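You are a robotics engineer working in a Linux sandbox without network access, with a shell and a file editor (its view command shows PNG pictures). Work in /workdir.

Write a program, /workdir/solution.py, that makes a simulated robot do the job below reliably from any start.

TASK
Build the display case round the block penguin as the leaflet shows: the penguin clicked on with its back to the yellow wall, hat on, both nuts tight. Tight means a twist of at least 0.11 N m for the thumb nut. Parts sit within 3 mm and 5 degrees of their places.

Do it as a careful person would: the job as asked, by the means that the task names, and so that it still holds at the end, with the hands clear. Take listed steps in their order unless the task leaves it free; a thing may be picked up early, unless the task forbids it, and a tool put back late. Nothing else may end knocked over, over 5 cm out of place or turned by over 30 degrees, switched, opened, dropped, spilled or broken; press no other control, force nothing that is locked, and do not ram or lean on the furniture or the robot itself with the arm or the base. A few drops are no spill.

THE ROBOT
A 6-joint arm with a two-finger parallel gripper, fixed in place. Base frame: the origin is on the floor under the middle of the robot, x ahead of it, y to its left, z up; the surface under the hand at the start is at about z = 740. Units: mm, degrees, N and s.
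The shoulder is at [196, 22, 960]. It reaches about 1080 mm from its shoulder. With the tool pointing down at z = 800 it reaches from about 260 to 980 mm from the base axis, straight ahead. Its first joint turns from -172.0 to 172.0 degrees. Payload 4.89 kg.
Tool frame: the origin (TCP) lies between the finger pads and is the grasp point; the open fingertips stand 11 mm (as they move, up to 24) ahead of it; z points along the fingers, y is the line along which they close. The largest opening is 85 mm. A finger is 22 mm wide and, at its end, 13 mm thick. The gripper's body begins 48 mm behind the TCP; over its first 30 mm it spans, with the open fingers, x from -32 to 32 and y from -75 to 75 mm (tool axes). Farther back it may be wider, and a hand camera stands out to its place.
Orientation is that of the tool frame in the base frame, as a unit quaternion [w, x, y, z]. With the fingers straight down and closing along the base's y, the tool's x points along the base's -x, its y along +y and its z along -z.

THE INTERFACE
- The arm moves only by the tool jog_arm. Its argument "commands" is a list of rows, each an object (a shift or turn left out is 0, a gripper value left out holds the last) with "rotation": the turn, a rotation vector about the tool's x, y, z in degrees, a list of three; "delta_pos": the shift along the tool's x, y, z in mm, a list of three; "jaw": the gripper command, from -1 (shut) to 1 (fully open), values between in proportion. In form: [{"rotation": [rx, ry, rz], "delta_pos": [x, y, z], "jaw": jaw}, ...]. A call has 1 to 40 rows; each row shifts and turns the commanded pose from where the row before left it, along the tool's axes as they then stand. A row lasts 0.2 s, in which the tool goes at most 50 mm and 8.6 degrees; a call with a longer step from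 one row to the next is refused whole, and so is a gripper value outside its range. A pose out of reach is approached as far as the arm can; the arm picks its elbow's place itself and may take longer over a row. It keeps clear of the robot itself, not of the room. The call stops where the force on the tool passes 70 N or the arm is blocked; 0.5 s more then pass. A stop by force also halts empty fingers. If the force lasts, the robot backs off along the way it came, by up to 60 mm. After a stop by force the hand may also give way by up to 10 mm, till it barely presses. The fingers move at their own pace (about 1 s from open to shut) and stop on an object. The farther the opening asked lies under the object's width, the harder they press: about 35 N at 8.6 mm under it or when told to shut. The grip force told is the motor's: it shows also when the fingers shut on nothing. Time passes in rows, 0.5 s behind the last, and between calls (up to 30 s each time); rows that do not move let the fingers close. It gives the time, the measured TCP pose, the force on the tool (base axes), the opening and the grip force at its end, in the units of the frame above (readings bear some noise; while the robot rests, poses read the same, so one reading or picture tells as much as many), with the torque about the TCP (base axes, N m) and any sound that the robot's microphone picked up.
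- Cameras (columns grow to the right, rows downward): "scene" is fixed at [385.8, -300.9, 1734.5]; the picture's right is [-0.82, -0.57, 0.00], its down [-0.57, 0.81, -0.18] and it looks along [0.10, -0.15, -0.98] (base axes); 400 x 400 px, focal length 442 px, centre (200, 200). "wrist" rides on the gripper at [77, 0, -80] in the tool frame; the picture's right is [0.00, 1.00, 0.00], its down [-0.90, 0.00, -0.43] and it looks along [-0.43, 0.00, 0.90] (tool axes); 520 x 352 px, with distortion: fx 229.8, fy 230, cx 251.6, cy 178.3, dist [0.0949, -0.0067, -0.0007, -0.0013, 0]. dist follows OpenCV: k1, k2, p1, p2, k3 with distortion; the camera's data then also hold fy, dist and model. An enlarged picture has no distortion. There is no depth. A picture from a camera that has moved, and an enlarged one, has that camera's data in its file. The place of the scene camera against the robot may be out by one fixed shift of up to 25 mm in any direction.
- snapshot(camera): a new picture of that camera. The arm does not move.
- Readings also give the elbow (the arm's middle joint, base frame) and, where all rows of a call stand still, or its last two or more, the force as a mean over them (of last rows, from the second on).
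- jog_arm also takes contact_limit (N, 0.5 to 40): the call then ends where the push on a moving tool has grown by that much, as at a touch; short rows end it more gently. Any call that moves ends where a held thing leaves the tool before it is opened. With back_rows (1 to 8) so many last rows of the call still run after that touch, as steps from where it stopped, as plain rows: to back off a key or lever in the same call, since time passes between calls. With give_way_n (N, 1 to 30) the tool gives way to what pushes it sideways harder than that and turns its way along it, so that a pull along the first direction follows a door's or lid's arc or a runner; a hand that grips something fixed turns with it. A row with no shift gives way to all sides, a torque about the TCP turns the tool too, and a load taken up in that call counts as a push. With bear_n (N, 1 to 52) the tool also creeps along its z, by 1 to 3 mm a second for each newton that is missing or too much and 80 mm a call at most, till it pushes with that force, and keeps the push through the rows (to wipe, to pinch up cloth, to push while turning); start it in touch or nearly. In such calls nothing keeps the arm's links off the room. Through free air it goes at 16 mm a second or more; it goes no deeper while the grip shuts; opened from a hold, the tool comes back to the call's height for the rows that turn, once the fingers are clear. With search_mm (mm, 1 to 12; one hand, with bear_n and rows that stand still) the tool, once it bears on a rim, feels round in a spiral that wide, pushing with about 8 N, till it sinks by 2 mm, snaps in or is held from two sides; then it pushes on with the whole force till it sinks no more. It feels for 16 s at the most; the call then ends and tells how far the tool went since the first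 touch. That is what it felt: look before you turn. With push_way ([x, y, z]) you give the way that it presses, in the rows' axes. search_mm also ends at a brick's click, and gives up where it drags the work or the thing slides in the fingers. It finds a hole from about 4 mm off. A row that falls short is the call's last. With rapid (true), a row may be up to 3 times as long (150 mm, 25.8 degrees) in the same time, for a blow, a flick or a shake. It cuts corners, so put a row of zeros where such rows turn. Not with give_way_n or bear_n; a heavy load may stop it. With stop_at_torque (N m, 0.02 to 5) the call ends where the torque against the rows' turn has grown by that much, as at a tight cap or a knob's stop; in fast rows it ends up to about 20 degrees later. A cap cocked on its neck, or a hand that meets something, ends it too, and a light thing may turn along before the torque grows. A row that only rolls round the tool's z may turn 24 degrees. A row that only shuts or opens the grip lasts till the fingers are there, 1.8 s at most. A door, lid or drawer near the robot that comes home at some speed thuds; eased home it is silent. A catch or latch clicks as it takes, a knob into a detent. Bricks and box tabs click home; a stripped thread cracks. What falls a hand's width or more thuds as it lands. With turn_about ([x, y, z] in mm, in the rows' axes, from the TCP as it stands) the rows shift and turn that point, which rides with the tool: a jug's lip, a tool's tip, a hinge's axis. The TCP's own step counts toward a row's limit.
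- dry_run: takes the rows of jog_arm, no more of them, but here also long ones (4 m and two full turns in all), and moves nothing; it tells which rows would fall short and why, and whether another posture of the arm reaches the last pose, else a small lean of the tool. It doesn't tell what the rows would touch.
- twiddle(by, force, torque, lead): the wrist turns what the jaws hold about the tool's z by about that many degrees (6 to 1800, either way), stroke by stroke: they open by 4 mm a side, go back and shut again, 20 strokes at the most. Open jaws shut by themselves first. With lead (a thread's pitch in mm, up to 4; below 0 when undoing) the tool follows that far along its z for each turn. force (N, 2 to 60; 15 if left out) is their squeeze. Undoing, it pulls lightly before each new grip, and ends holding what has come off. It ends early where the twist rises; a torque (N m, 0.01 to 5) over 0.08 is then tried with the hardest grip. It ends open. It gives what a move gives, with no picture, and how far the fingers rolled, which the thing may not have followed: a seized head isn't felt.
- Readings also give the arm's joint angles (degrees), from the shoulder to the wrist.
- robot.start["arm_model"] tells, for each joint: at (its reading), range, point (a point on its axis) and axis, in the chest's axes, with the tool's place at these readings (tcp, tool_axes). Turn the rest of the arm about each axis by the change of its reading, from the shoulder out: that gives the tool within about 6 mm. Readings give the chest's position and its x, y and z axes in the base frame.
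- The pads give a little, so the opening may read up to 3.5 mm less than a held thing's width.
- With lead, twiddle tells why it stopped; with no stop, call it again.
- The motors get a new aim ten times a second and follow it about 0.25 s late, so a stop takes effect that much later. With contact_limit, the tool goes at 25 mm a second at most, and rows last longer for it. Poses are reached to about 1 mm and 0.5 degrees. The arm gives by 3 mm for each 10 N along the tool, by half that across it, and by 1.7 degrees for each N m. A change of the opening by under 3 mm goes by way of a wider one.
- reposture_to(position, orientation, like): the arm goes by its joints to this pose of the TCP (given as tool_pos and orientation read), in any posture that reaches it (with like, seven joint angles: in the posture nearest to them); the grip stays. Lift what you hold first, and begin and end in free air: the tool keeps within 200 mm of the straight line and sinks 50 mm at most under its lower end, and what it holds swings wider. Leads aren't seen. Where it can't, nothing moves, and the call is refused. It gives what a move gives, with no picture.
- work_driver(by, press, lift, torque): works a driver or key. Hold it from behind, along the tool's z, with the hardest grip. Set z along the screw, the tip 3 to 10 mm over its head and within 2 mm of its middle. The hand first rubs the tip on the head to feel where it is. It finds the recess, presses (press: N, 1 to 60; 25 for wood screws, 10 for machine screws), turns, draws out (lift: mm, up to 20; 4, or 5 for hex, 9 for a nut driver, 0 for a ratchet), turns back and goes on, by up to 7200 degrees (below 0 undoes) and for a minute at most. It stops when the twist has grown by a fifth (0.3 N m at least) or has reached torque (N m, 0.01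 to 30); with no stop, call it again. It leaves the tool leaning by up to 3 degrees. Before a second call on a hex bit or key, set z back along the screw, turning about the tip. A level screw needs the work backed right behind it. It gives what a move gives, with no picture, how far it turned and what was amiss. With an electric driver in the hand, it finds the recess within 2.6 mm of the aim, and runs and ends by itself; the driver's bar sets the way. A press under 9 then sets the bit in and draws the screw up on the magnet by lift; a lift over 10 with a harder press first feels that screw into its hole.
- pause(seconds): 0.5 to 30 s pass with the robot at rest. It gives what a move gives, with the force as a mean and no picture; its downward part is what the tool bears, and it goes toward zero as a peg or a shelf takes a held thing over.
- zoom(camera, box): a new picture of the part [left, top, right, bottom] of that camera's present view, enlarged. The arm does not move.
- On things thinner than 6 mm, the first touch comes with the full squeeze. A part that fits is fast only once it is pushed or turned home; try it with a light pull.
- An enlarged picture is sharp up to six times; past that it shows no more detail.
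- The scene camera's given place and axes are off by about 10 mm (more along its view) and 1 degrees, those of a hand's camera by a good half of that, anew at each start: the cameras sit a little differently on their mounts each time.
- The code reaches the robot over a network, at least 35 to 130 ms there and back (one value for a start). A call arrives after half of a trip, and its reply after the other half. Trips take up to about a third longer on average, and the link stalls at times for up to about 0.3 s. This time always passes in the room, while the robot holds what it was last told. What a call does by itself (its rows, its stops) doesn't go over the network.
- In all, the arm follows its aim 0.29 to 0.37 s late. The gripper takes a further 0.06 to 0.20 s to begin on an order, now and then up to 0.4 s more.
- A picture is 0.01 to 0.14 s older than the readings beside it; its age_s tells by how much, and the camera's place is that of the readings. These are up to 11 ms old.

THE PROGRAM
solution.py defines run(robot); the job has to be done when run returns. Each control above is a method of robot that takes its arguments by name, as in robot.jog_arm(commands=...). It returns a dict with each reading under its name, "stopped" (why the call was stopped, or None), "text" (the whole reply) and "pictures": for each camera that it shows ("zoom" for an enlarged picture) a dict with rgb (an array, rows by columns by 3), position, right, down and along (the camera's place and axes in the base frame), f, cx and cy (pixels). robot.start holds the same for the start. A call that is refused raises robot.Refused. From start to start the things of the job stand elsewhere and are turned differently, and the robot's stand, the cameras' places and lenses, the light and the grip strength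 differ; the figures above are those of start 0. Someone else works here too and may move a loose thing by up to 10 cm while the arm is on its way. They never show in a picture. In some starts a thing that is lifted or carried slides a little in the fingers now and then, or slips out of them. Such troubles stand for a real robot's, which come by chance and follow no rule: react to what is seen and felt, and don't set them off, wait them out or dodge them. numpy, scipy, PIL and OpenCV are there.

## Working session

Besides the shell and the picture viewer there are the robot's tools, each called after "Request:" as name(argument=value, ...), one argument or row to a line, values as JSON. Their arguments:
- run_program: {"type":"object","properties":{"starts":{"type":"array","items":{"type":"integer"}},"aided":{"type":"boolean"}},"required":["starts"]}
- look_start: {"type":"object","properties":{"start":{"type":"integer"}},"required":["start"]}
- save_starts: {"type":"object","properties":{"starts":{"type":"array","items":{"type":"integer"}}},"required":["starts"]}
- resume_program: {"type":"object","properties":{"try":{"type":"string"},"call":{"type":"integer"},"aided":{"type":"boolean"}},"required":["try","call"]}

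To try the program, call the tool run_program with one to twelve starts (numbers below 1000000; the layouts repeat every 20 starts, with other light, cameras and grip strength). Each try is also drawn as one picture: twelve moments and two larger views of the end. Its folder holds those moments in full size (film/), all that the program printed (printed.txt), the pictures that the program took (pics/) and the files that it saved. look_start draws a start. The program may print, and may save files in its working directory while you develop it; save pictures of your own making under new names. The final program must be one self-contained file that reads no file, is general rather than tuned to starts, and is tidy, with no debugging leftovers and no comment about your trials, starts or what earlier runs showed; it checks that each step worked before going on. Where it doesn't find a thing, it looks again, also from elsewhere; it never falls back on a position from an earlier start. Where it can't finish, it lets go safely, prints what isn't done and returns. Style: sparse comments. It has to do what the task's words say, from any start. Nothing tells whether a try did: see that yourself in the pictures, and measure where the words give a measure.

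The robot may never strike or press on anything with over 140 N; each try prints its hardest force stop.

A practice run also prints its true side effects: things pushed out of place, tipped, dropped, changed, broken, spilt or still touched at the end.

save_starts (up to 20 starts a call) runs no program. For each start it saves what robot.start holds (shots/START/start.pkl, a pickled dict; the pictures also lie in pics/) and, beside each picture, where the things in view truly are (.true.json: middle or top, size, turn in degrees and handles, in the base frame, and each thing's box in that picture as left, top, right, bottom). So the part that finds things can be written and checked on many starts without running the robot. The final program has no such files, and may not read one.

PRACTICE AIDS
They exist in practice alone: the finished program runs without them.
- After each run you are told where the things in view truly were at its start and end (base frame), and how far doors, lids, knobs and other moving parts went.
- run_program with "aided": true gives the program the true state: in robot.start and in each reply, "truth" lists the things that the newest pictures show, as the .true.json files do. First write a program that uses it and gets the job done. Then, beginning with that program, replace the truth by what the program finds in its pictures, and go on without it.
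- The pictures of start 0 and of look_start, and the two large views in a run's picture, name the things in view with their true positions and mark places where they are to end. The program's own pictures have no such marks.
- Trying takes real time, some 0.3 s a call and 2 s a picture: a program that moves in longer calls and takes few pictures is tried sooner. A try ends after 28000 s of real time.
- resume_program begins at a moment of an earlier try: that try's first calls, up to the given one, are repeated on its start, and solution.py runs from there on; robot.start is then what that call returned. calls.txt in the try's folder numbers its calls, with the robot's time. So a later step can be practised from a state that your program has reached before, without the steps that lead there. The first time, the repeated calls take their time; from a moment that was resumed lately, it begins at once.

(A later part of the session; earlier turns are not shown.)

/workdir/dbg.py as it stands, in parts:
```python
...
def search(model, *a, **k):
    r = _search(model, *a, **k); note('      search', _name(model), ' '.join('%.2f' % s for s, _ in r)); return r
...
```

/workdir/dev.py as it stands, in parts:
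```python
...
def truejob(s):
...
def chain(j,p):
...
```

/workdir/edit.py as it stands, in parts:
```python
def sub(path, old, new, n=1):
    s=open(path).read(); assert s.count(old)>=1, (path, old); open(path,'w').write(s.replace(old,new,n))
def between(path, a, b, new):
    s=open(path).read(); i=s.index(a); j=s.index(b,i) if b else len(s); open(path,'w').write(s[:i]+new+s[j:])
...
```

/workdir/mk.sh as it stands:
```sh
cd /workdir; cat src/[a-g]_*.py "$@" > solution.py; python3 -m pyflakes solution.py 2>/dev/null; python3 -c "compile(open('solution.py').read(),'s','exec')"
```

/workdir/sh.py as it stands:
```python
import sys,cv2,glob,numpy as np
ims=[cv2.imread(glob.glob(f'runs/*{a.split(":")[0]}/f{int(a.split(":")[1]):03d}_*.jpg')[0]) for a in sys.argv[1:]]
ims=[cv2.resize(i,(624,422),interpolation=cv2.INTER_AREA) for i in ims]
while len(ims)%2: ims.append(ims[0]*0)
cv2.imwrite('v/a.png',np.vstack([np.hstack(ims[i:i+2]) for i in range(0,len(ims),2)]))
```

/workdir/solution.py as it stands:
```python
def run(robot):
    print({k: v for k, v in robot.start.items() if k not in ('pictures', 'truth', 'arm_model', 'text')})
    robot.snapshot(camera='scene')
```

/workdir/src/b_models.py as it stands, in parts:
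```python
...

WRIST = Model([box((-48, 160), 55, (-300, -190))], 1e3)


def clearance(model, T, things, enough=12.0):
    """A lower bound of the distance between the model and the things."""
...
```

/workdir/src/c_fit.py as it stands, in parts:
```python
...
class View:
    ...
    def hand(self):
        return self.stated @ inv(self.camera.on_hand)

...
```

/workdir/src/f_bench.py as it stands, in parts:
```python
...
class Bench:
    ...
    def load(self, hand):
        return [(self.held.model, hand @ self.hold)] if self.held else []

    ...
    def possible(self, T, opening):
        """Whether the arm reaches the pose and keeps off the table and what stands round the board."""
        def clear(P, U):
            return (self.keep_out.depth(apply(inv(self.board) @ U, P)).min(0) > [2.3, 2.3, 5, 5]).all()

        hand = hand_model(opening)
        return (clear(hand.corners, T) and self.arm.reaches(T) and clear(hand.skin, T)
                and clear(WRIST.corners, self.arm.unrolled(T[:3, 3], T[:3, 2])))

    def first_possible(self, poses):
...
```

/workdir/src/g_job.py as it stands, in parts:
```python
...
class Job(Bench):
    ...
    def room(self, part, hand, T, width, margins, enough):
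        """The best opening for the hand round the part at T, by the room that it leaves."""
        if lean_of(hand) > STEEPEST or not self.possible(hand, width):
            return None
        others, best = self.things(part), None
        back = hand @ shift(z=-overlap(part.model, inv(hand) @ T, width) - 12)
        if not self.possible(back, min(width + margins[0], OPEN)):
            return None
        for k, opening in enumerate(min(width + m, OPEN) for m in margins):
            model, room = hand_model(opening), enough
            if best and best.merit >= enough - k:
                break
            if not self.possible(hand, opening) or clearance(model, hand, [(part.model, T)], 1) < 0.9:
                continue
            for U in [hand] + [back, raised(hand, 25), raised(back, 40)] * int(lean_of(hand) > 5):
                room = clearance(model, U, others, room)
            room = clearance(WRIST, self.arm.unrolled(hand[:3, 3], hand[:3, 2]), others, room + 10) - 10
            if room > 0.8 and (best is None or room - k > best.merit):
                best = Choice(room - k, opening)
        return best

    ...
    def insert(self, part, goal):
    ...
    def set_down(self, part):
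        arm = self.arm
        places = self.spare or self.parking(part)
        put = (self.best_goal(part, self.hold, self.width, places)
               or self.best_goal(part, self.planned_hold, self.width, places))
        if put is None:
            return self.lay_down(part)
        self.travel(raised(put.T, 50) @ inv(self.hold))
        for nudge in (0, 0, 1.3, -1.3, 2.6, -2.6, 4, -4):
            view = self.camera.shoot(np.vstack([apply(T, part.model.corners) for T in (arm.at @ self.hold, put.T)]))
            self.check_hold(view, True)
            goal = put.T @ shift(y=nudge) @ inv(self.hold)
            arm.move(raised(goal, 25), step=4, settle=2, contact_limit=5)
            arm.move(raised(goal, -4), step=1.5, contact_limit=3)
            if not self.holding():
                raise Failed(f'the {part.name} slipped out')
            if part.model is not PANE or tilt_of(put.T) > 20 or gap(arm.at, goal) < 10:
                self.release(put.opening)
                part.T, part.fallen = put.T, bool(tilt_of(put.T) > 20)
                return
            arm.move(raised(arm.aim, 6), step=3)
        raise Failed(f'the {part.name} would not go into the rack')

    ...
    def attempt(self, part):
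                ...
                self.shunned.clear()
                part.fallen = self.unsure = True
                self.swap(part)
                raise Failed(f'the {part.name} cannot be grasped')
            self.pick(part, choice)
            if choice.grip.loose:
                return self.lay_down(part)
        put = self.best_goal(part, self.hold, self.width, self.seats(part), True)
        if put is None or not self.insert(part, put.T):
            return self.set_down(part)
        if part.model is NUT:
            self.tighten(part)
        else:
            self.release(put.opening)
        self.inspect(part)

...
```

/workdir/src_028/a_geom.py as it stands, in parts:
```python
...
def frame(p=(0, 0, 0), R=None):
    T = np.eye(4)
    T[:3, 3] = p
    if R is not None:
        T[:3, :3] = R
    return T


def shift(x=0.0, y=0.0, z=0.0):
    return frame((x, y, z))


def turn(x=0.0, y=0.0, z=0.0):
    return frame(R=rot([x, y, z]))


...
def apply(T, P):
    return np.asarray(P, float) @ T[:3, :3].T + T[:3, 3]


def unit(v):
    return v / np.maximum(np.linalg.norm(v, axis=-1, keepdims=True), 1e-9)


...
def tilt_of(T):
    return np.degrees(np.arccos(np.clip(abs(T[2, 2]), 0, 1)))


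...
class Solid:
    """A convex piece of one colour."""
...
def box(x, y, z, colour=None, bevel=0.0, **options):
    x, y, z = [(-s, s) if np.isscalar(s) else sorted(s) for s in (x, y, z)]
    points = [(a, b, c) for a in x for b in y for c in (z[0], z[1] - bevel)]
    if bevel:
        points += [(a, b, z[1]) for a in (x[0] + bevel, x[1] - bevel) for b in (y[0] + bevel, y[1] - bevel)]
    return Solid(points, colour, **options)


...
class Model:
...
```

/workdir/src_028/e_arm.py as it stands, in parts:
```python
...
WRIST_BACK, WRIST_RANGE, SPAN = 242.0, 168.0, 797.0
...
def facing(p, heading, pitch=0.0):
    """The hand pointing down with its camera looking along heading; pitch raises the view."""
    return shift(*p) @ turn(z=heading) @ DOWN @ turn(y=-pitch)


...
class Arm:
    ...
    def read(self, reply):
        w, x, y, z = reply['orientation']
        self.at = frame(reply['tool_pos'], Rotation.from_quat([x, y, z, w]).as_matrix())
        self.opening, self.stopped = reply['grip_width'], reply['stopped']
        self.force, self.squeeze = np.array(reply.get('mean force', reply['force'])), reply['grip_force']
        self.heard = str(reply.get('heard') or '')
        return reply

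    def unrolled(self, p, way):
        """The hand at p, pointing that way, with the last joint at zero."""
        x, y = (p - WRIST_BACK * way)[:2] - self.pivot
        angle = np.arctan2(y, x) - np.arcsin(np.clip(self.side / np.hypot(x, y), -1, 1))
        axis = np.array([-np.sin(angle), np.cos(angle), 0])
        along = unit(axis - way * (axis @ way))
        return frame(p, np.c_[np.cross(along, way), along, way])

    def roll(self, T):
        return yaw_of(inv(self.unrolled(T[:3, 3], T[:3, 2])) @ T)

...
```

View /workdir/v/a.png

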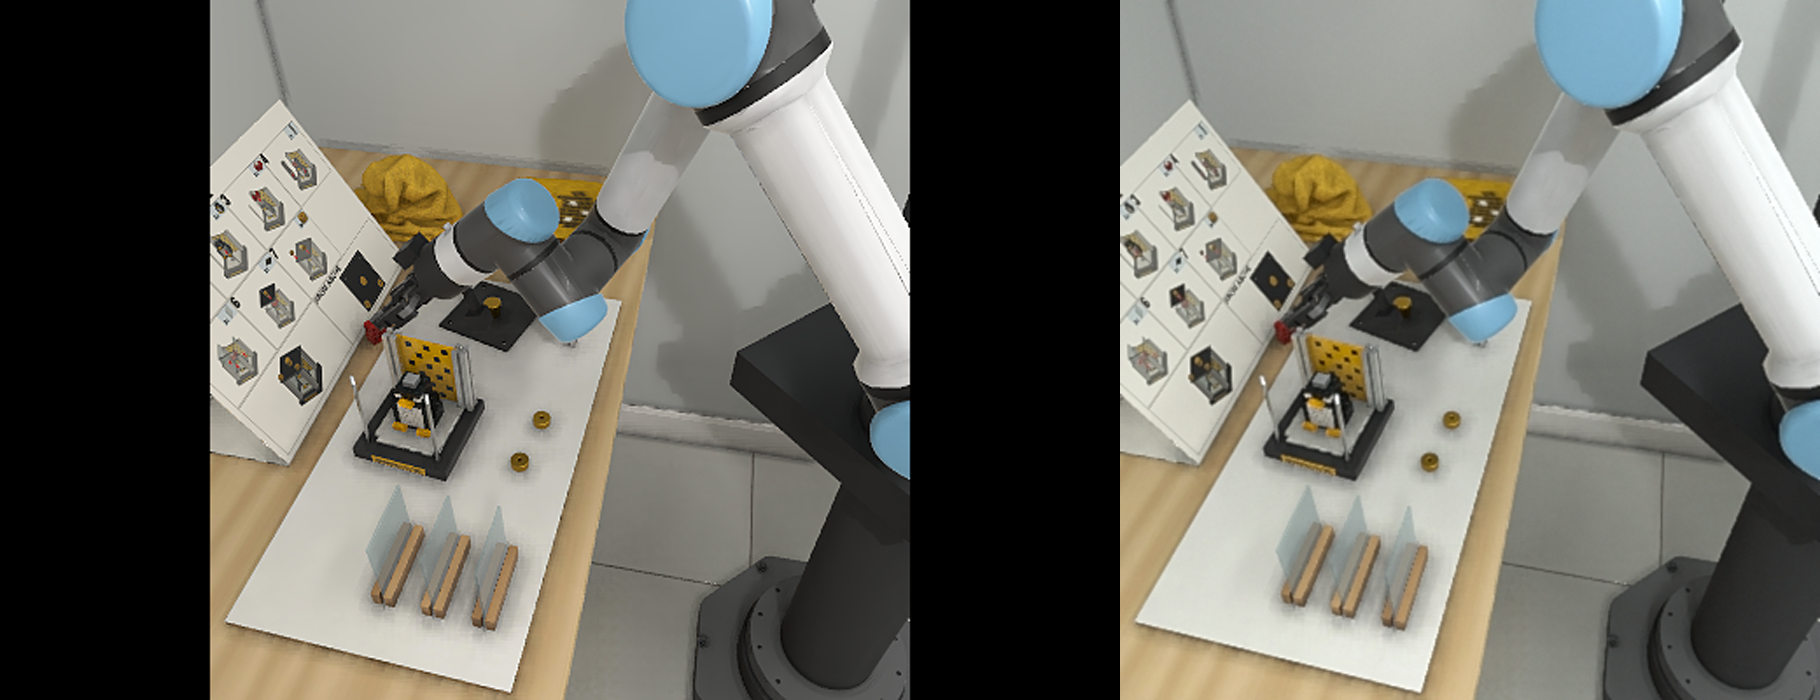

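```bash
cd /workdir && sed -n '/^\[122 /,/^\[191 /p' runs/034_start19/log.txt | grep -v -e 'fit PLINTH' -e shares | sed -e 's/  */ /g; s/ M \[[^]]*\]//; s/ d \[[^]]*\]//' | cut -c1-165
```

```text
[122 320s] > lay_down hat
[126 335s] jog_arm {'contact_limit': 4} -> TOUCH [594.9, -395.2, 774.3] F [0.5, 0.1, 1.4] w 31.9 20.5 
[126 335s] > release
[127 337s] jog_arm {} -> None [594.9, -395.2, 774.3] F [0.22, -0.13, 0.46] w 44.4 0.0 
[128 339s] > hunt hat
[130 343s] jog_arm {} -> None [558.2, -326.3, 947.2] F [-0.47, 0.31, -0.34] w 85.1 0.3 
[137 352s] search HAT 0.98 0.98 0.98 0.98 0.97 0.97
[137 352s] f041 measure HAT v [36, 37, 38] 1.00 n468 at [ 594.3 -395.6 770.3] yaw -45.2 tilt 0.0 ERR [-0.7 -0.6 -1.7] low -1.7 yaw -0 tilt 180
[137 352s] f042 measure HAT v [36, 37, 38] 1.00 n467 at [ 594.3 -395.6 770.3] yaw 134.9 tilt 0.0 ERR [-0.7 -0.6 -1.7] low -1.7 yaw -0 tilt 180
[137 352s] f043 measure HAT v [36, 37, 38] 1.00 n468 at [ 594.3 -395.6 770.3] yaw 44.9 tilt 0.0 ERR [-0.7 -0.7 -1.7] low -1.7 yaw -0 tilt 180
[137 352s] f044 measure HAT v [36, 37, 38] 0.99 n464 at [ 594.3 -395.6 770.3] yaw -135.1 tilt 0.0 ERR [-0.7 -0.6 -1.7] low -1.7 yaw -0 tilt 180
[137 352s] > examine hat
[143 374s] f045 measure HAT v [39, 40] 0.75 n235 at [ 594.9 -395.2 770.2] yaw -45.4 tilt 0.0 ERR [-0.1 -0.2 -1.8] low -1.8 yaw -0 tilt 180
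[143 374s] search HAT 0.99 0.99 0.99 0.98 0.97
[143 374s] f046 measure HAT v [39, 40] 0.76 n238 at [ 594.9 -395.2 770.2] yaw -45.3 tilt 0.0 ERR [-0.1 -0.2 -1.8] low -1.8 yaw -0 tilt 180
[143 374s] f047 measure HAT v [39, 40] 0.75 n235 at [ 594.9 -395.2 770.2] yaw 44.7 tilt 0.0 ERR [-0.1 -0.2 -1.8] low -1.8 yaw -0 tilt 180
[143 374s] f048 measure HAT v [39, 40] 0.75 n233 at [ 594.9 -395.2 770.2] yaw -45.4 tilt 0.0 ERR [-0.1 -0.2 -1.8] low -1.8 yaw -0 tilt 180
[143 374s] f049 measure HAT v [39, 40] 0.78 n242 at [ 594.9 -395.2 770.2] yaw 134.6 tilt 0.0 ERR [-0.1 -0.2 -1.8] low -1.8 yaw -0 tilt 180
[143 374s] < examine cpu 12.0
[143 374s] < hunt cpu 27.4
[143 374s] > plan hat
[143 374s] grasp merit 7.3 open 51 at [ 0. 10. -5.] lean 146
[143 374s] > pick hat
[145 391s] jog_arm {} -> None [616.1, -374.5, 947.6] F [-0.42, -0.18, 0.18] w 51.1 0.0 
[147 398s] f050 fit HAT v [41] 0.00 n0 at [ 594.9 -395.2 770.2] yaw 134.6 tilt 0.0 ERR [64.9 10.8 -1.8] low -1.8 yaw -0 tilt 180
[147 398s] < FAILED pick the hat is not seen where it was
[147 398s] > recover hat
[148 401s] > examine hat
[150 405s] jog_arm {} -> None [661.1, -358.6, 947.2] F [0.43, 0.2, 0.01] w 85.5 0.1 
[154 409s] f051 measure HAT v [42, 43] 0.00 n0 at [ 594.9 -395.2 770.1] yaw 134.6 tilt 0.0 ERR [64.9 10.8 -1.9] low -1.9 yaw -0 tilt 180
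[154 409s] search HAT 0.79 0.78 0.77 0.76 0.69
[154 409s] f052 measure HAT v [42, 43] 0.00 n0 at [ 594.9 -395.2 770.1] yaw 134.6 tilt 0.0 ERR [64.9 10.8 -1.9] low -1.9 yaw -0 tilt 180
[154 409s] f053 measure HAT v [42, 43] 0.44 n64 at [ 555.2 -404.3 801.5] yaw 104.8 tilt 75.9 ERR [36.5 4.5 38.5] low 32.2 yaw -30 tilt 180
[154 409s] f054 measure HAT v [42, 43] 0.52 n104 at [ 535.2 -404.6 774.9] yaw 128.1 tilt 73.9 ERR [13.9 9. 11.6] low 3.2 yaw -7 tilt 180
[154 409s] f055 measure HAT v [42, 43] 0.48 n52 at [ 546.7 -395.5 798. ] yaw 93.2 tilt 78.3 ERR [28.4 9.4 35.6] low 23.8 yaw -42 tilt 180
[154 409s] f056 measure HAT v [42, 43] 0.57 n93 at [ 531. -406.3 771.2] yaw 137.5 tilt 81.9 ERR [9. 8.4 9.5] low 4.1 yaw 3 tilt 180
[154 409s] < examine cpu 6.5
[154 409s] > plan hat
[154 409s] grasp merit 4.1 open 51 at [ 0. 16. 3.] lean 113
[154 409s] < plan cpu 44.6
[154 409s] > pick hat
[156 448s] jog_arm {} -> None [529.3, -409.1, 947.7] F [-0.28, 0.16, -0.09] w 51.1 0.0 
[158 454s] f057 fit HAT v [44] 0.25 n39 at [ 528.6 -407.7 771.2] yaw 137.2 tilt 81.9 ERR [6.7 7. 9.5] low 4.1 yaw 2 tilt 180
[158 454s] < FAILED pick the hat is not seen where it was
[158 454s] > recover hat
[159 458s] > examine hat
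[161 462s] jog_arm {} -> None [537.0, -398.9, 947.9] F [-0.18, -0.59, 0.24] w 85.4 0.0 
[165 469s] f058 measure HAT v [45, 46] 0.41 n141 at [ 529.5 -405.6 771.5] yaw 137.6 tilt 83.1 ERR [ 7.6 9.1 10.1] low 3.8 yaw 3 tilt 180
[165 469s] search HAT 0.98 0.98 0.98 0.97 0.96
[165 469s] f059 measure HAT v [45, 46] 0.62 n216 at [ 526.4 -409.8 760.4] yaw 135.3 tilt 84.0 ERR [ 4.8 4.6 -0.9] low -6.2 yaw 0 tilt 180
[165 469s] f060 measure HAT v [45, 46] 0.61 n178 at [ 530.1 -406.3 770.2] yaw 135.4 tilt 0.0 ERR [ 0.1 -0.3 -1.8] low -1.8 yaw 0 tilt 180
[165 469s] f061 measure HAT v [45, 46] 0.61 n179 at [ 530.1 -406.3 770.2] yaw 45.5 tilt 0.0 ERR [ 0.1 -0.3 -1.8] low -1.8 yaw 0 tilt 180
[165 469s] f062 measure HAT v [45, 46] 0.61 n178 at [ 530.1 -406.3 770.2] yaw -134.6 tilt 0.0 ERR [ 0.1 -0.3 -1.8] low -1.8 yaw 0 tilt 180
[165 469s] < examine cpu 9.9
[165 469s] > plan hat
[165 469s] grasp merit 7.5 open 51 at [ 0. 10. -5.] lean 146
[165 469s] < plan cpu 8.8
[165 469s] > pick hat
[167 492s] jog_arm {} -> None [551.3, -426.7, 947.5] F [-0.17, 0.0, 0.36] w 51.1 0.1 
[169 498s] f063 fit HAT v [47] 0.67 n80 at [ 530.2 -406.1 770.2] yaw 45.5 tilt 0.0 ERR [ 0.2 -0.1 -1.8] low -1.8 yaw 0 tilt 180
[171 504s] jog_arm {} -> None [536.6, -413.1, 775.0] F [0.11, 0.13, -0.19] w 31.7 21.3 
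[172 504s] f064 fit HAT v [48] 0.85 n63 at [ 529.9 -406.4 770.3] yaw 45.9 tilt 0.1 ERR [-0.1 0.6 -1.7] low -1.7 yaw -0 tilt 180
[173 506s] > set_down hat
[177 517s] f065 check_hold HAT v [49] 0.87 n54 at [ 613.4 -379.1 810.5] yaw 29.0 tilt 0.3 ERR [ 0.4 -0.2 -7.5] low -6.5 yaw -0 tilt 177
[179 525s] > release
[180 526s] jog_arm {} -> None [616.4, -385.0, 780.6] F [-0.03, -0.06, -0.07] w 44.2 0.0 
[181 529s] > examine hat
[183 534s] jog_arm {} -> None [611.4, -372.5, 949.0] F [0.05, -0.45, -0.2] w 85.3 0.0 
[187 538s] f066 measure HAT v [50, 51] 0.71 n221 at [ 611.6 -378.5 770.2] yaw 29.4 tilt 0.0 ERR [-0.4 -0.5 -1.8] low -1.8 yaw 0 tilt 180
[187 538s] search HAT 0.74 0.71 0.62 0.60 0.54
[187 538s] f067 measure HAT v [50, 51] 0.59 n278 at [ 610.3 -378.4 752.9] yaw 119.2 tilt 7.5 ERR [-0.2 -0.1 4.8] low 2.1 yaw 0 tilt 180
[187 538s] < examine cpu 5.3
[187 538s] > plan hat
[187 538s] grasp merit 12.9 open 51 at [ 0. 0. 27.] lean 0
[187 538s] > pick hat
[189 548s] jog_arm {} -> None [618.7, -377.6, 947.2] F [0.01, 0.15, -0.18] w 51.4 0.0 
[191 554s] f068 fit HAT v [52] 0.42 n99 at [ 610.5 -378.5 752.9] yaw 119.6 tilt 7.5 ERR [ 0.1 -0.3 4.8] low 2.1 yaw 1 tilt 180
```

```bash
cd /workdir && export OMP_NUM_THREADS=1 && python3 - <<'E'
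from edit import *
sub(B,'''WRIST = Model([box((-48, 160), 55, (-300, -190))], 1e3)
''','''WRIST = Model([box((-48, 160), 55, (-300, -190))], 1e3)
FOREARM = Model([Solid([(x, y, z + rise) for x, rise in ((46, 0), (-46, 0), (-200, 46))
                        for y in (-190, -50) for z in (-46, 46)], None)], 1e3)
''')
between(E,'    def unrolled(','    def roll(','''    def azimuth(self, p, way):
        """The first joint's angle for the hand at p, pointing that way."""
        x, y = (p - WRIST_BACK * way)[:2] - self.pivot
        return np.arctan2(y, x) - np.arcsin(np.clip(self.side / np.hypot(x, y), -1, 1))

    def unrolled(self, p, way):
        """The hand at p, pointing that way, with the last joint at zero."""
        angle = self.azimuth(p, way)
        axis = np.array([-np.sin(angle), np.cos(angle), 0])
        along = unit(axis - way * (axis @ way))
        return frame(p, np.c_[np.cross(along, way), along, way])

    def links(self, T):
        """The wrist and the forearm's end, with their poses."""
        U, angle = self.unrolled(T[:3, 3], T[:3, 2]), self.azimuth(T[:3, 3], T[:3, 2])
        return [(WRIST, U), (FOREARM, shift(*apply(U, [100, 0, -WRIST_BACK])) @ turn(z=np.degrees(angle)))]

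''')
sub(F,'''                and clear(WRIST.corners, self.arm.unrolled(T[:3, 3], T[:3, 2])))
''','''                and all(clear(link.corners, U) for link, U in self.arm.links(T)))
''')
sub(G,'''            room = clearance(WRIST, self.arm.unrolled(hand[:3, 3], hand[:3, 2]), others, room + 10) - 10
''','''            for link, U in self.arm.links(hand) + self.arm.links(back):
                room = clearance(link, U, others, room + 10) - 10
''')
sub(G,'bool(tilt_of(put.T) > 20)','bool(put.T[2, 2] < 0.94)')
sub(G,'''        if put is None or not self.insert(part, put.T):
            return self.set_down(part)
''','''        if put is None or not self.insert(part, put.T):
            self.set_down(part)
            part.fallen |= put is not None  # it may have been held some other way up
            return
''')
E
grep -n "def stretch" -A5 src/e_arm.py; cat > e42.py <<'E'
from dev import *
import time
for s in range(20):
    j=truejob(s);j.arm.aim=facing(apply(j.board,[0,0,220]),0);o='';t=time.time()
    for p in j.parts:
        c=chain(j,p)
        if c.count('[')!=1 or 'SEAT' not in c or ' 0>0 ' not in c: o+=f' {p.name}:{c}'
        p.T=j.plinth.T@p.seat;p.placed=True
    print(s,o,round(time.time()-t),flush=True)
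E
python3 e42.py
```

```text
76:    def stretch(self, T):
77-        """How far the arm's upper two links have to span."""
78-        wrist = apply(self.unrolled(T[:3, 3], T[:3, 2]), [100, 0, -WRIST_BACK])
79-        out = np.sqrt(max(((wrist[:2] - self.pivot) ** 2).sum() - self.side ** 2, 0))
80-        return np.hypot(out, wrist[2] - self.shoulder_height)
81-
0  penguin: [w33 r2 8>8 SEAT] 46
1  hat: [w33 r8 6>16 SEAT] 51
2  hat: [w33 r7 16>16 SEAT] 30
3  33
4  19
5  36
6  penguin: [w33 r8 17>0 SEAT] hat: [w33 r8 16>0 SEAT] 28
7  27
8  40
9  23
10  51
11  46
12  penguin: [w33 r8 13>0 SEAT] hat: [w33 r8 16>16 SEAT] 52
13  28
14  32
15  hat: [w33 r8 5>16 SEAT] 12
Still running in the background as job /tmp/bash_jobs.1000/0f875441caf0 (pid 4617).
```

```bash
cd /workdir && sleep 100; tail -4 /tmp/bash_jobs.1000/0f875441caf0/stdout; sh mk.sh dbg.py; cat s2.sh
```

```text
16  hat: [w33 r8 15>0 SEAT] 27
17  hat: [w33 r8 18>0 SEAT] 24
18  25
19  33
python3 sm.py $1 | sed -e 's/ [mPhI][6-9][0-9]\b//g; s/ [mPhI]100//g; s/!f[0-9]*([^)]*)/!/g; s/!\+/!/g; s/\[[0-9]*\]\( \|$\|!\)/\1/g' | cut -c1-${2:-420}
```

Request:
run_program(
  starts=[45,46,47,48,49,50,51,52],
  aided=true,
)

```text
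start 45: the program ran to its end; ended at 1352 s after 430 calls; force stops 0; side effects: none; picture: runs/036_start45/film.png
truly, at the start (base frame, mm): case plinth middle [410.0, -269.0, 815.0], turned 107.0 degrees; corner post middle [276.0, -348.0, 798.0], turned -136.0 degrees; corner post middle [225.0, -396.0, 798.0], turned -136.0 degrees; acrylic pane middle [552.0, -73.0, 797.0], turned -136.0 degrees; acrylic pane middle [590.0, -113.0, 797.0], turned -136.0 degrees; acrylic pane middle [628.0, -153.0, 797.0], turned -136.0 degrees; case lid middle [372.0, -528.0, 761.0], turned 83.0 degrees; block penguin middle [488.0, -434.0, 786.0], turned 69.0 degrees; red bobble hat middle [592.0, -289.0, 760.0], turned -42.0 degrees; thumb nut middle [678.0, -252.0, 755.0], turned 56.0 degrees; thumb nut middle [466.0, -136.0, 755.0], turned 157.0 degrees; case work board middle [482.0, -289.0, 754.0], turned -136.0 degrees
truly, at the end (base frame, mm): case plinth middle [410.0, -268.0, 815.0], turned 107.0 degrees; case lid middle [410.0, -269.0, 881.0], turned 17.0 degrees; thumb nut middle [468.0, -299.0, 880.0], turned -37.0 degrees; thumb nut middle [440.0, -211.0, 880.0], turned -45.0 degrees; case work board middle [482.0, -289.0, 754.0], turned -136.0 degrees; case leaflet middle [694.0, -486.0, 873.0], turned -134.0 degrees
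penguin: stopped in row 5: the held thing left the tool; the commanded pose is now the measured one
The case is built.
cpu 243 wall 1380 pics 114

start 46: the program ran to its end; ended at 1180 s after 404 calls; force stops 0; side effects: none; picture: runs/036_start46/film.png
truly, at the start (base frame, mm): case plinth middle [570.0, -435.0, 815.0], turned -143.0 degrees; corner post middle [354.0, -562.0, 798.0], turned -137.0 degrees; corner post middle [303.0, -609.0, 798.0], turned -137.0 degrees; acrylic pane middle [635.0, -291.0, 797.0], turned -137.0 degrees; acrylic pane middle [672.0, -332.0, 797.0], turned -137.0 degrees; acrylic pane middle [710.0, -372.0, 797.0], turned -137.0 degrees; case lid middle [493.0, -689.0, 761.0], turned 57.0 degrees; block penguin middle [269.0, -658.0, 782.0], turned -49.0 degrees; red bobble hat middle [428.0, -407.0, 758.0], turned 7.0 degrees; thumb nut middle [753.0, -409.0, 755.0], turned -50.0 degrees; thumb nut middle [597.0, -599.0, 755.0], turned -85.0 degrees; case work board middle [562.0, -507.0, 754.0], turned -137.0 degrees
truly, at the end (base frame, mm): case plinth middle [570.0, -435.0, 815.0], turned -143.0 degrees; corner post middle [579.0, -370.0, 818.0], turned -55.0 degrees; corner post middle [505.0, -425.0, 818.0], turned -47.0 degrees; acrylic pane middle [542.0, -397.0, 817.0], turned -144.0 degrees; case lid middle [570.0, -435.0, 881.0], turned -143.0 degrees; thumb nut middle [579.0, -370.0, 880.0], turned -127.0 degrees; thumb nut middle [506.0, -425.0, 880.0], turned 158.0 degrees; case work board middle [562.0, -507.0, 754.0], turned -137.0 degrees; case leaflet middle [743.0, -759.0, 873.0], turned -134.0 degrees
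right nut: the right nut is not seen where it was
The case is built.
cpu 190 wall 1207 pics 109

start 47: the program ran to its end; ended at 1202 s after 409 calls; force stops 0; side effects: none; picture: runs/036_start47/film.png
truly, at the start (base frame, mm): case plinth middle [422.0, -308.0, 815.0], turned -124.0 degrees; corner post middle [240.0, -399.0, 798.0], turned -137.0 degrees; corner post middle [189.0, -446.0, 798.0], turned -137.0 degrees; acrylic pane middle [519.0, -126.0, 797.0], turned -137.0 degrees; acrylic pane middle [556.0, -166.0, 797.0], turned -137.0 degrees; acrylic pane middle [594.0, -207.0, 797.0], turned -137.0 degrees; case lid middle [365.0, -513.0, 761.0], turned -138.0 degrees; block penguin middle [224.0, -535.0, 786.0], turned 30.0 degrees; red bobble hat middle [604.0, -103.0, 760.0], turned 159.0 degrees; thumb nut middle [684.0, -250.0, 755.0], turned -84.0 degrees; thumb nut middle [548.0, -362.0, 755.0], turned 18.0 degrees; folded yellow t-shirt middle [81.0, -654.0, 771.0], turned -134.0 degrees; folded yellow t-shirt middle [91.0, -658.0, 750.0], turned -136.0 degrees
truly, at the end (base frame, mm): case plinth middle [422.0, -307.0, 815.0], turned -123.0 degrees; case lid middle [422.0, -308.0, 881.0], turned 57.0 degrees; thumb nut middle [409.0, -244.0, 880.0], turned 163.0 degrees; thumb nut middle [358.0, -320.0, 880.0], turned 161.0 degrees; case work board middle [447.0, -342.0, 754.0], turned -137.0 degrees; case leaflet middle [643.0, -587.0, 873.0], turned -129.0 degrees
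The case is built.
cpu 178 wall 1260 pics 112

start 48: the program ran to its end; ended at 1323 s after 464 calls; force stops 0; side effects: none; picture: runs/036_start48/film.png
truly, at the start (base frame, mm): case plinth middle [434.0, -372.0, 815.0], turned -30.0 degrees; corner post middle [284.0, -489.0, 798.0], turned -138.0 degrees; corner post middle [232.0, -537.0, 798.0], turned -138.0 degrees; acrylic pane middle [566.0, -220.0, 797.0], turned -138.0 degrees; acrylic pane middle [603.0, -261.0, 797.0], turned -138.0 degrees; acrylic pane middle [640.0, -301.0, 797.0], turned -138.0 degrees; case lid middle [285.0, -615.0, 761.0], turned 47.0 degrees; block penguin middle [379.0, -687.0, 786.0], turned 149.0 degrees; red bobble hat middle [709.0, -301.0, 760.0], turned -30.0 degrees; thumb nut middle [484.0, -566.0, 755.0], turned 136.0 degrees; thumb nut middle [627.0, -392.0, 755.0], turned -130.0 degrees; case work board middle [492.0, -435.0, 754.0], turned -138.0 degrees
truly, at the end (base frame, mm): case plinth middle [434.0, -372.0, 815.0], turned -30.0 degrees; case lid middle [435.0, -372.0, 881.0], turned -30.0 degrees; thumb nut middle [451.0, -435.0, 880.0], turned 22.0 degrees; thumb nut middle [371.0, -389.0, 880.0], turned 132.0 degrees; case work board middle [492.0, -435.0, 754.0], turned -138.0 degrees; case leaflet middle [622.0, -738.0, 873.0], turned -137.0 degrees
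penguin: stopped in row 7: the held thing left the tool; the commanded pose is now the measured one
left post: stopped in row 9: the held thing left the tool; the commanded pose is now the measured one
The case is built.
cpu 223 wall 1345 pics 125

start 49: the program ran to its end; ended at 1284 s after 449 calls; force stops 0; side effects: none; picture: runs/036_start49/film.png
truly, at the start (base frame, mm): case plinth middle [413.0, -454.0, 815.0], turned -48.0 degrees; corner post middle [310.0, -546.0, 798.0], turned -134.0 degrees; corner post middle [261.0, -596.0, 798.0], turned -134.0 degrees; acrylic pane middle [576.0, -261.0, 797.0], turned -134.0 degrees; acrylic pane middle [615.0, -299.0, 797.0], turned -134.0 degrees; acrylic pane middle [655.0, -338.0, 797.0], turned -134.0 degrees; case lid middle [460.0, -687.0, 761.0], turned -49.0 degrees; block penguin middle [413.0, -794.0, 786.0], turned -70.0 degrees; red bobble hat middle [695.0, -405.0, 760.0], turned -132.0 degrees; thumb nut middle [668.0, -212.0, 755.0], turned -90.0 degrees; thumb nut middle [512.0, -277.0, 755.0], turned -124.0 degrees; case work board middle [514.0, -480.0, 754.0], turned -134.0 degrees
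truly, at the end (base frame, mm): case plinth middle [412.0, -454.0, 815.0], turned -48.0 degrees; corner post middle [409.0, -519.0, 818.0], turned -48.0 degrees; acrylic pane middle [379.0, -484.0, 817.0], turned -48.0 degrees; case lid middle [412.0, -454.0, 881.0], turned -139.0 degrees; thumb nut middle [347.0, -450.0, 880.0], turned -43.0 degrees; thumb nut middle [408.0, -519.0, 880.0], turned 109.0 degrees; case work board middle [514.0, -480.0, 754.0], turned -134.0 degrees; case leaflet middle [715.0, -704.0, 873.0], turned -134.0 degrees
lid: the lid is not seen where it was
left nut: stopped in row 2: the held thing left the tool; the commanded pose is now the measured one
The case is built.
cpu 202 wall 1303 pics 121

start 50: the program ran to its end; ended at 1140 s after 372 calls; force stops 0; side effects: none; picture: runs/036_start50/film.png
truly, at the start (base frame, mm): case plinth middle [481.0, -509.0, 815.0], turned -135.0 degrees; corner post middle [315.0, -612.0, 798.0], turned -135.0 degrees; corner post middle [265.0, -661.0, 798.0], turned -135.0 degrees; acrylic pane middle [584.0, -330.0, 797.0], turned -135.0 degrees; acrylic pane middle [623.0, -369.0, 797.0], turned -135.0 degrees; acrylic pane middle [662.0, -408.0, 797.0], turned -135.0 degrees; case lid middle [383.0, -728.0, 761.0], turned -175.0 degrees; block penguin middle [535.0, -638.0, 786.0], turned -121.0 degrees; red bobble hat middle [742.0, -483.0, 760.0], turned -57.0 degrees; thumb nut middle [354.0, -531.0, 755.0], turned 19.0 degrees; thumb nut middle [629.0, -491.0, 755.0], turned -95.0 degrees; case work board middle [520.0, -548.0, 754.0], turned -135.0 degrees
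truly, at the end (base frame, mm): case plinth middle [481.0, -509.0, 815.0], turned -135.0 degrees; corner post middle [415.0, -509.0, 818.0], turned -45.0 degrees; acrylic pane middle [448.0, -542.0, 817.0], turned -45.0 degrees; case lid middle [481.0, -509.0, 881.0], turned -44.0 degrees; thumb nut middle [481.0, -444.0, 880.0], turned 154.0 degrees; thumb nut middle [416.0, -509.0, 880.0], turned 106.0 degrees; case work board middle [520.0, -548.0, 754.0], turned -135.0 degrees; case leaflet middle [802.0, -714.0, 873.0], turned -135.0 degrees
The case is built.
cpu 201 wall 1253 pics 99

start 51: the program ran to its end; ended at 1186 s after 378 calls; force stops 0; side effects: none; picture: runs/036_start51/film.png
truly, at the start (base frame, mm): case plinth middle [642.0, -348.0, 815.0], turned 130.0 degrees; corner post middle [395.0, -384.0, 798.0], turned -136.0 degrees; corner post middle [345.0, -432.0, 798.0], turned -136.0 degrees; acrylic pane middle [671.0, -108.0, 797.0], turned -136.0 degrees; acrylic pane middle [709.0, -148.0, 797.0], turned -136.0 degrees; acrylic pane middle [747.0, -188.0, 797.0], turned -136.0 degrees; case lid middle [410.0, -513.0, 761.0], turned 5.0 degrees; block penguin middle [469.0, -329.0, 786.0], turned -38.0 degrees; red bobble hat middle [567.0, -482.0, 760.0], turned 122.0 degrees; thumb nut middle [516.0, -206.0, 755.0], turned 133.0 degrees; thumb nut middle [649.0, -85.0, 755.0], turned -125.0 degrees; case work board middle [602.0, -325.0, 754.0], turned -136.0 degrees
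truly, at the end (base frame, mm): case plinth middle [643.0, -348.0, 815.0], turned 131.0 degrees; corner post middle [708.0, -353.0, 818.0], turned -49.0 degrees; corner post middle [648.0, -283.0, 818.0], turned -51.0 degrees; acrylic pane middle [678.0, -319.0, 817.0], turned -49.0 degrees; acrylic pane middle [613.0, -313.0, 817.0], turned -139.0 degrees; acrylic pane middle [672.0, -383.0, 817.0], turned 41.0 degrees; case lid middle [643.0, -348.0, 881.0], turned -50.0 degrees; block penguin middle [646.0, -345.0, 811.0], turned 130.0 degrees; thumb nut middle [708.0, -353.0, 880.0], turned 40.0 degrees; thumb nut middle [648.0, -283.0, 880.0], turned 41.0 degrees; case work board middle [602.0, -325.0, 754.0], turned -136.0 degrees; case leaflet middle [830.0, -553.0, 873.0], turned -125.0 degrees
The case is built.
cpu 171 wall 1245 pics 103

start 52: the program ran to its end; ended at 1192 s after 385 calls; force stops 0; side effects: none; picture: runs/036_start52/film.png
truly, at the start (base frame, mm): case plinth middle [557.0, -423.0, 815.0], turned 43.0 degrees; corner post middle [391.0, -546.0, 798.0], turned -135.0 degrees; corner post middle [342.0, -595.0, 798.0], turned -135.0 degrees; acrylic pane middle [659.0, -262.0, 797.0], turned -135.0 degrees; acrylic pane middle [698.0, -300.0, 797.0], turned -135.0 degrees; acrylic pane middle [737.0, -339.0, 797.0], turned -135.0 degrees; case lid middle [643.0, -568.0, 761.0], turned 64.0 degrees; block penguin middle [293.0, -536.0, 782.0], turned -143.0 degrees; red bobble hat middle [721.0, -203.0, 760.0], turned 8.0 degrees; thumb nut middle [711.0, -423.0, 755.0], turned -78.0 degrees; thumb nut middle [778.0, -243.0, 755.0], turned -164.0 degrees; case work board middle [596.0, -480.0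, 754.0], turned -135.0 degrees
truly, at the end (base frame, mm): case plinth middle [557.0, -422.0, 815.0], turned 44.0 degrees; case lid middle [556.0, -422.0, 881.0], turned 44.0 degrees; thumb nut middle [622.0, -423.0, 880.0], turned 121.0 degrees; thumb nut middle [555.0, -487.0, 880.0], turned 124.0 degrees; case work board middle [595.0, -480.0, 754.0], turned -135.0 degrees; case leaflet middle [769.0, -743.0, 873.0], turned -142.0 degrees
The case is built.
cpu 197 wall 1274 pics 104
```

```bash
cd /workdir; cat e28.py; python3 e28.py 036; python3 e28.py 030; sh s2.sh 036 330
```

```text
import pickle,glob,sys,numpy as np,re
for run in sys.argv[1:]:
  for d in sorted(glob.glob(f'runs/{run}*')):
    out={0:[],1:[]};pl=None
    for f in sorted(glob.glob(d+'/v[0-9]*.pkl')):
        tr=pickle.load(open(f,'rb'))['truth'] or []
        for t in tr:
            if t['name']=='case plinth': pl=t
        if pl is None: continue
        for t in tr:
            if t['name']=='corner post' and abs(t['foot_top_z'][0]-768)<2:
                a=np.radians(pl['yaw']);dx=np.array(t['centre'][:2])-pl['centre'][:2];x=dx@[np.cos(a),np.sin(a)]
                e=(t['yaw']-pl['yaw']+45)%90-45;k=int(x>0)
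                if not out[k] or abs(out[k][-1][1]-e)>0.7: out[k].append((int(f[-7:-4]),round(e,1)))
    print(d,out)
runs/036_start45 {0: [(50, 0.0)], 1: [(59, 1.0), (88, 0.0), (105, -1.0), (113, 0.0)]}
runs/036_start46 {0: [(35, 0.0), (72, -2.0)], 1: [(43, 0.0), (62, 1.0), (72, 6.0)]}
runs/036_start47 {0: [(48, 0.0), (67, -1.0), (86, -2.0)], 1: [(58, -1.0), (76, 0.0), (86, 1.0)]}
runs/036_start48 {0: [(61, 1.0), (69, 0.0), (78, -2.0), (95, -1.0)], 1: [(69, 0.0), (115, -1.0)]}
runs/036_start49 {0: [(34, 0.0), (52, -1.0), (70, 1.0), (120, 0.0)], 1: [(43, 0.0), (60, 1.0), (70, 0.0)]}
runs/036_start50 {0: [(37, 0.0), (54, -1.0), (71, 1.0)], 1: [(45, 0.0), (71, -1.0), (89, 0.0)]}
runs/036_start51 {0: [(38, 0.0), (56, 1.0), (102, 0.0)], 1: [(48, 0.0), (56, 1.0), (74, -1.0), (102, -2.0)]}
runs/036_start52 {0: [(44, 0.0), (61, 1.0), (78, 0.0), (103, -1.0)], 1: [(52, 0.0), (69, 1.0), (103, 0.0)]}
runs/030_start39 {0: [(49, 1.0), (66, 0.0), (97, -1.0), (122, -2.0)], 1: [(58, 1.0), (75, 0.0), (80, 1.0), (81, 0.0), (122, -1.0)]}
runs/030_start40 {0: [(39, 0.0), (74, -2.0)], 1: [(48, 0.0)]}
runs/030_start41 {0: [(45, 1.0), (61, 0.0)], 1: [(53, 1.0), (70, 0.0), (94, -1.0)]}
runs/030_start42 {0: [(37, 0.0), (56, 1.0)], 1: [(46, 0.0), (73, -1.0)]}
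runs/030_start43 {0: [(37, 0.0), (55, -1.0), (75, 0.0)], 1: [(45, 0.0), (65, -1.0), (75, 0.0), (93, -1.0)]}
runs/030_start44 {0: [(45, 0.0), (62, 2.0)], 1: [(54, 0.0), (71, 1.0), (80, 0.0)]}
== 036_start45 ['camera p=[ 3.72 -0.35 -2.51] r=[-0.15 -0.5  -0.53] True']
 SURVEY SURVEY
  penguin: ( stopped in row 5: SLIP thud) ** insert stopped in row 5: SLIP** RECOVER HUNT m51! m51! m56! EXAMINE m37! SURVEY {3.0 open 51 at [ 0. 15. 66.] lean 56} SET_DOWN[84]<-0 -2 -2 -0 -0 -0>! (L3) EXAMINE (L12 snap)
  hat: P58! (L12 snap)
  left post: (L4)
  right post: (L4)
  left pane: (L4)
  right pane: (L4)! NOTPLACED EXAMINE
  front pane: (L4)
  lid: (L8)
  left nut: (L4) tw1040 tw900 tw263T
  right nut: (L4) tw1040 tw900 tw263T
== 036_start46 ['camera p=[-3.38  2.31 -4.44] r=[-0.11 -0.09  0.04] True']
 SURVEY SURVEY
  penguin: m24! (L12 snap)
  hat: m55! (L12 snap)
  left post: (L4)
  right post: (L4) (L4)
  left pane: (L4)
  right pane: (L4)
  front pane:<0 0 -10 0 -0 0>!<0 -0 10 -0 -0 -0> (L4)
  lid:! (L8)
  left nut: (L4) tw1050 tw900 tw243T
  right nut: P0! ** pick the right nut is not seen where it was** RECOVER EXAMINE m0! m14! SURVEY EXAMINE! (L4) (L8) (L4) tw1050 tw900 tw244T
== 036_start47 ['camera p=[0. 0. 0.] r=[0. 0. 0.] False', 'camera p=[-0.76  0.92  1.66] r=[-0.1  -0.23 -0.21] True']
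 SURVEY SURVEY SURVEY
  penguin: (L12 snap)
  hat: m53 m54 h58 (L8) (L12 snap)
  left post: (L4)
  right post: (L4) (L4)
  left pane: (L4)
  right pane: (L4)
  front pane: (L4)!
  lid: (L8)
  left nut: (L4) tw1060 tw900 tw243T
  right nut:! (L4) tw1050 tw900 tw243T
== 036_start48 ['camera p=[ 0.96  0.82 -6.08] r=[ 0.36 -0.47  0.03] True']
 SURVEY SURVEY
  penguin: ( stopped in row 7: SLIP) ** insert stopped in row 7: SLIP** RECOVER HUNT m35! m36! m41! EXAMINE! m44! SURVEY
  lid: (L12 snap)
  hat: m56 m55 P50 P53 (L12 snap)
  left post: ( stopped in row 9: SLIP thud) ** insert stopped in row 9: SLIP** RECOVER HUNT EXAMINE SURVEY
  right post: (L4) EXAMINE (L4) (L4) (L4)
  left pane:<-0 -0 -2 0 0 -0> (L4)
  right pane:<-0 0 -15 0 0 0>! (L4) (L4)
  front pane: (L4)
  lid: h53<-3 0 -0 0 7 -0>! h47! (L4) (L8)<1 -0 -1 0 0 -2> (L8)
  left nut: (L4) tw1060 tw900 tw228T
  right nut: (L4) tw1050 tw900 tw239T
== 036_start49 ['camera p=[-1.85 -0.12 -4.9 ] r=[-0.22 -0.16 -0.17] True']
 SURVEY SURVEY
  penguin: (L12 snap)
  hat:! (L12 snap)
  left post: (L4)
  right post: (L4)
  left pane:<-0 -0 -24 -0 0 0>!<0 -0 18 0 -0 -0> (L4)
  right pane:<-0 0 -4 0 0 -0> (L4)
  front pane: (L4)
  lid: P3! ** pick the lid is not seen where it was** RECOVER EXAMINE m12! m28! SURVEY EXAMINE! h45! h56! (L8)
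  left nut: ( - thud) ( stopped in row 2: SLIP) ** insert stopped in row 2: SLIP** RECOVER HUNT EXAMINE SURVEY {0.3 open 40 at [18.  0. 25.] lean 56} SET_DOWN! (L3) EXAMINE (L4) tw1040 tw900 tw242T
  right nut: tw1060 tw900 tw229T
== 036_start50 ['camera p=[ 1.02 -3.02  0.49] r=[ 0.18 -0.72 -0.69] True']
 SURVEY SURVEY
  penguin: (L12 - snap)
  hat:! (L12 snap)
  left post: (L4) (L4)
  right post: (L4)
  left pane: (L4)
  right pane: (L4)!
  front pane:! (L4)
  lid: (L8)
  left nut: {5.8 open 40 at [ 0.  0. 28.] lean 0} P57 (L4) tw1050 tw900 tw244T
  right nut: (L4) tw1060 tw900 tw244T
== 036_start51 ['camera p=[ 5.08 -1.05  5.63] r=[-0.22 -0.15  0.31] True']
 SURVEY SURVEY
  penguin:! (L12 - snap)!
  hat: m50 m50 (L12 snap)
  left post:! (L4)
  right post:! (L4)
  left pane:! (L4)
  right pane:! (L4)
  front pane:! (L4)
  lid:! (L8)!
  left nut: (L4) tw1060 tw900 tw236T
  right nut: (L4) tw1050 tw900 tw236T
== 036_start52 ['camera p=[-5.46  3.24 -5.75] r=[ 0.11 -0.31 -0.41] True']
 SURVEY SURVEY
  penguin: m38! m53! SURVEY EXAMINE m21! (L12 snap)
  hat: {7.2 open 51 at [11. -0. 29.] lean 16} (L12 snap)
  left post: (L4)
  right post: (L4)
  left pane: (L4)
  right pane:<0 0 -2 0 -0 -0>
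  front pane:<0 -0 -2 -0 -0 -0><-0 -0 2 0 0 -0>!
  lid: (L8)
  left nut: (L4) tw1080 tw900 tw229T
  right nut: (L4) tw1020 tw900 tw265T
```

```bash
cd /workdir && sed -n '/> insert front pane/,/> examine lid/p' runs/036_start46/log.txt | grep -v -e shares | sed -e 's/  */ /g' | cut -c1-200; python3 - <<'E'
import pickle,glob,numpy as np
for i in range(62,76):
    tr=pickle.load(open(f'runs/036_start46/v{i:03d}.pkl','rb'))['truth']
    print(i,[(t['name'][7:],t['centre'],t['yaw'],t['tilt']) for t in tr if t['name'] in('corner post','acrylic pane') and np.hypot(t['centre'][0]-542,t['centre'][1]+397)<50]) if i>68 else 0
E
```

```text
[247 547s] > insert front pane
[251 553s] f081 check_hold PANE v [68] 0.80 n102 d [-0. 0. 0. -0. 0. 0.] at [ 543.2 -397.6 893.2] yaw -142.8 tilt 0.4 ERR [-0. 0.1 -2.3] low -1.1 yaw 0 tilt 1
[251 553s] f082 fit PLINTH v [68] 0.78 n546 d [ 0.2 -0.3 -0. -0. 0. 0.2] at [ 570.2 -434.2 746.2] yaw -143.0 tilt 0.0 ERR [ 0.2 0.8 -1.1] low -1.8 yaw 0 tilt 0
[253 558s] f083 check_hold PANE v [69] 0.88 n102 d [ 0. 0.2 -10.5 0.2 -0. 0.5] at [ 542.3 -397.1 859.6] yaw -142.7 tilt 0.6 ERR [ 0.9 0.2 -11.9] low -11.5 yaw 0 tilt 1
[253 558s] f084 fit PLINTH v [69] 0.83 n559 d [-0.1 0.1 -0. -0. 0. -0. ] at [ 570.4 -434.3 746.2] yaw -143.0 tilt 0.0 ERR [ 0.4 0.7 -1.1] low -1.8 yaw -0 tilt 0
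[255 561s] f085 check_hold PANE v [70] 0.75 n101 d [ 0. -0. 0. 0. -0. -0.1] at [ 543.1 -398.2 870.5] yaw -142.8 tilt 0.2 ERR [ 0. 0.9 -12. ] low -11.6 yaw 0 tilt 1
[255 561s] f086 fit PLINTH v [70] 0.81 n555 d [ 0.2 -0.1 -0. -0. -0. 0. ] at [ 570.2 -434.3 746.2] yaw -143.0 tilt 0.0 ERR [ 0.2 0.7 -1.1] low -1.8 yaw 0 tilt 0
[257 564s] f087 check_hold PANE v [71] 0.74 n95 d [ 0. -0.2 9.5 -0.3 -0. -0.3] at [ 541.9 -396.7 879.9] yaw -143.7 tilt 0.6 ERR [ 0.3 0.9 -2.6] low -2.1 yaw 0 tilt 1
[257 564s] f088 fit PLINTH v [71] 0.86 n586 d [-0.1 0.1 -0. -0. -0. -0. ] at [ 570.3 -434.4 746.2] yaw -143.0 tilt 0.0 ERR [ 0.3 0.6 -1.1] low -1.8 yaw 0 tilt 0
[261 580s] jog_arm {'contact_limit': 4} -> TOUCH [541.5, -398.3, 860.2] F [0.8, -0.2, -0.3] M [-0.08, 0.02, 0.03] w 2.8 26.3 
[262 581s] < insert cpu 6.2
[262 581s] > release
[263 583s] jog_arm {} -> None [541.5, -398.2, 860.3] F [-0.09, 0.37, 0.15] M [-0.03, -0.01, -0.02] w 10.0 0.0 
[264 586s] > inspect front pane
[266 589s] jog_arm {} -> None [538.2, -404.2, 947.5] F [0.17, 0.0, -0.13] M [0.01, 0.0, -0.01] w 85.4 0.1 
[270 593s] f089 fit PLINTH v [72, 73] 0.74 n841 d [-0.3 0.1 -0. -0. -0. -0.1] at [ 570.6 -434.2 746.2] yaw -143.1 tilt 0.0 ERR [ 0.6 0.8 -1.1] low -1.8 yaw -0 tilt 0
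[270 593s] f090 fit PANE v [72, 73] 0.90 n137 d [ 0.3 -0.6 -0.1 0.1 0.2 -0.5] at [ 542.5 -397.1 766.1] yaw -143.6 tilt 0.2 ERR [ 0.3 -0.2 -1.4] low -2.0 yaw 0 tilt 0
[270 593s] placed True
[270 593s] > examine lid
69 [('post', [580.0, -370.0, 818.0], -53.0, 0), ('post', [505.0, -425.0, 818.0], -52.0, 0), (' pane', [541.0, -397.0, 921.0], -143.0, 1)]
70 [('post', [580.0, -370.0, 818.0], -53.0, 0), ('post', [505.0, -425.0, 818.0], -52.0, 0), (' pane', [543.0, -399.0, 932.0], -143.0, 1)]
71 [('post', [580.0, -370.0, 818.0], -53.0, 0), ('post', [505.0, -425.0, 818.0], -52.0, 0), (' pane', [542.0, -398.0, 932.0], -144.0, 1)]
72 [('post', [579.0, -370.0, 818.0], -55.0, 0), ('post', [505.0, -425.0, 818.0], -47.0, 0), (' pane', [542.0, -397.0, 817.0], -144.0, 0)]
73 [('post', [579.0, -370.0, 818.0], -55.0, 0), ('post', [505.0, -425.0, 818.0], -47.0, 0), (' pane', [542.0, -397.0, 817.0], -144.0, 0)]
74 [('post', [579.0, -370.0, 818.0], -55.0, 0), ('post', [505.0, -425.0, 818.0], -47.0, 0), (' pane', [542.0, -397.0, 817.0], -144.0, 0)]
75 [('post', [579.0, -370.0, 818.0], -55.0, 0), ('post', [505.0, -425.0, 818.0], -47.0, 0), (' pane', [542.0, -397.0, 817.0], -144.0, 0)]
```

```bash
cd /workdir && cat > e43.py <<'E'
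import re,glob,sys,numpy as np
model=sys.argv[1];n=0
for r in sorted(glob.glob('runs/03[06-9]_*')+glob.glob('runs/028_*')+glob.glob('runs/04*')):
    try: L=open(r+'/log.txt').read().split('\n')
    except: continue
    for l,l2 in zip(L,L[1:]):
        m=re.search(r'f(\d+) check_hold %s v \[(\d+)\] (\S+) n(\d+) d \[([^]]*)\].*ERR \[([^]]*)\]'%model,l)
        if not m: continue
        n+=1;d=np.array(m[5].split(),float);e=np.array(m[6].split(),float);sh=[tuple(map(float,x.split('/'))) for x in l2.split('shares')[1].split()]
        if abs(d[2])>3 or abs(e[2]+1.8)>3.5: print(r[5:8]+r[14:],m[1],'dz %.0f err %.0f'%(d[2],e[2]+1.8),'ratio %.2f'%(float(m[3])*int(m[4])/(sh[0][0]*sh[0][1]+1e-9)),sh[0],end=' | ')
print(n)
E
python3 e43.py PANE; python3 sh.py 036_start46:83 036_start46:87
```

```text
03043 063 dz -4 err -4 ratio 1.11 (0.9, 94.0) | 03043 065 dz -0 err -4 ratio 1.00 (0.94, 98.0) | 03043 067 dz -0 err -4 ratio 1.00 (0.85, 88.0) | 03043 074 dz -7 err 1 ratio 2.05 (0.67, 68.0) | 03646 083 dz -10 err -10 ratio 1.25 (0.75, 96.0) | 03646 085 dz 0 err -10 ratio 1.00 (0.75, 101.0) | 03646 087 dz 10 err -1 ratio 1.23 (0.65, 88.0) | 03648 087 dz -15 err 2 ratio 2.26 (0.65, 66.0) | 03649 057 dz -24 err -18 ratio 1.45 (0.78, 99.0) | 03649 059 dz 18 err -0 ratio 1.20 (0.83, 121.0) | 03649 068 dz -4 err 0 ratio 1.49 (0.79, 102.0) | 135
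```

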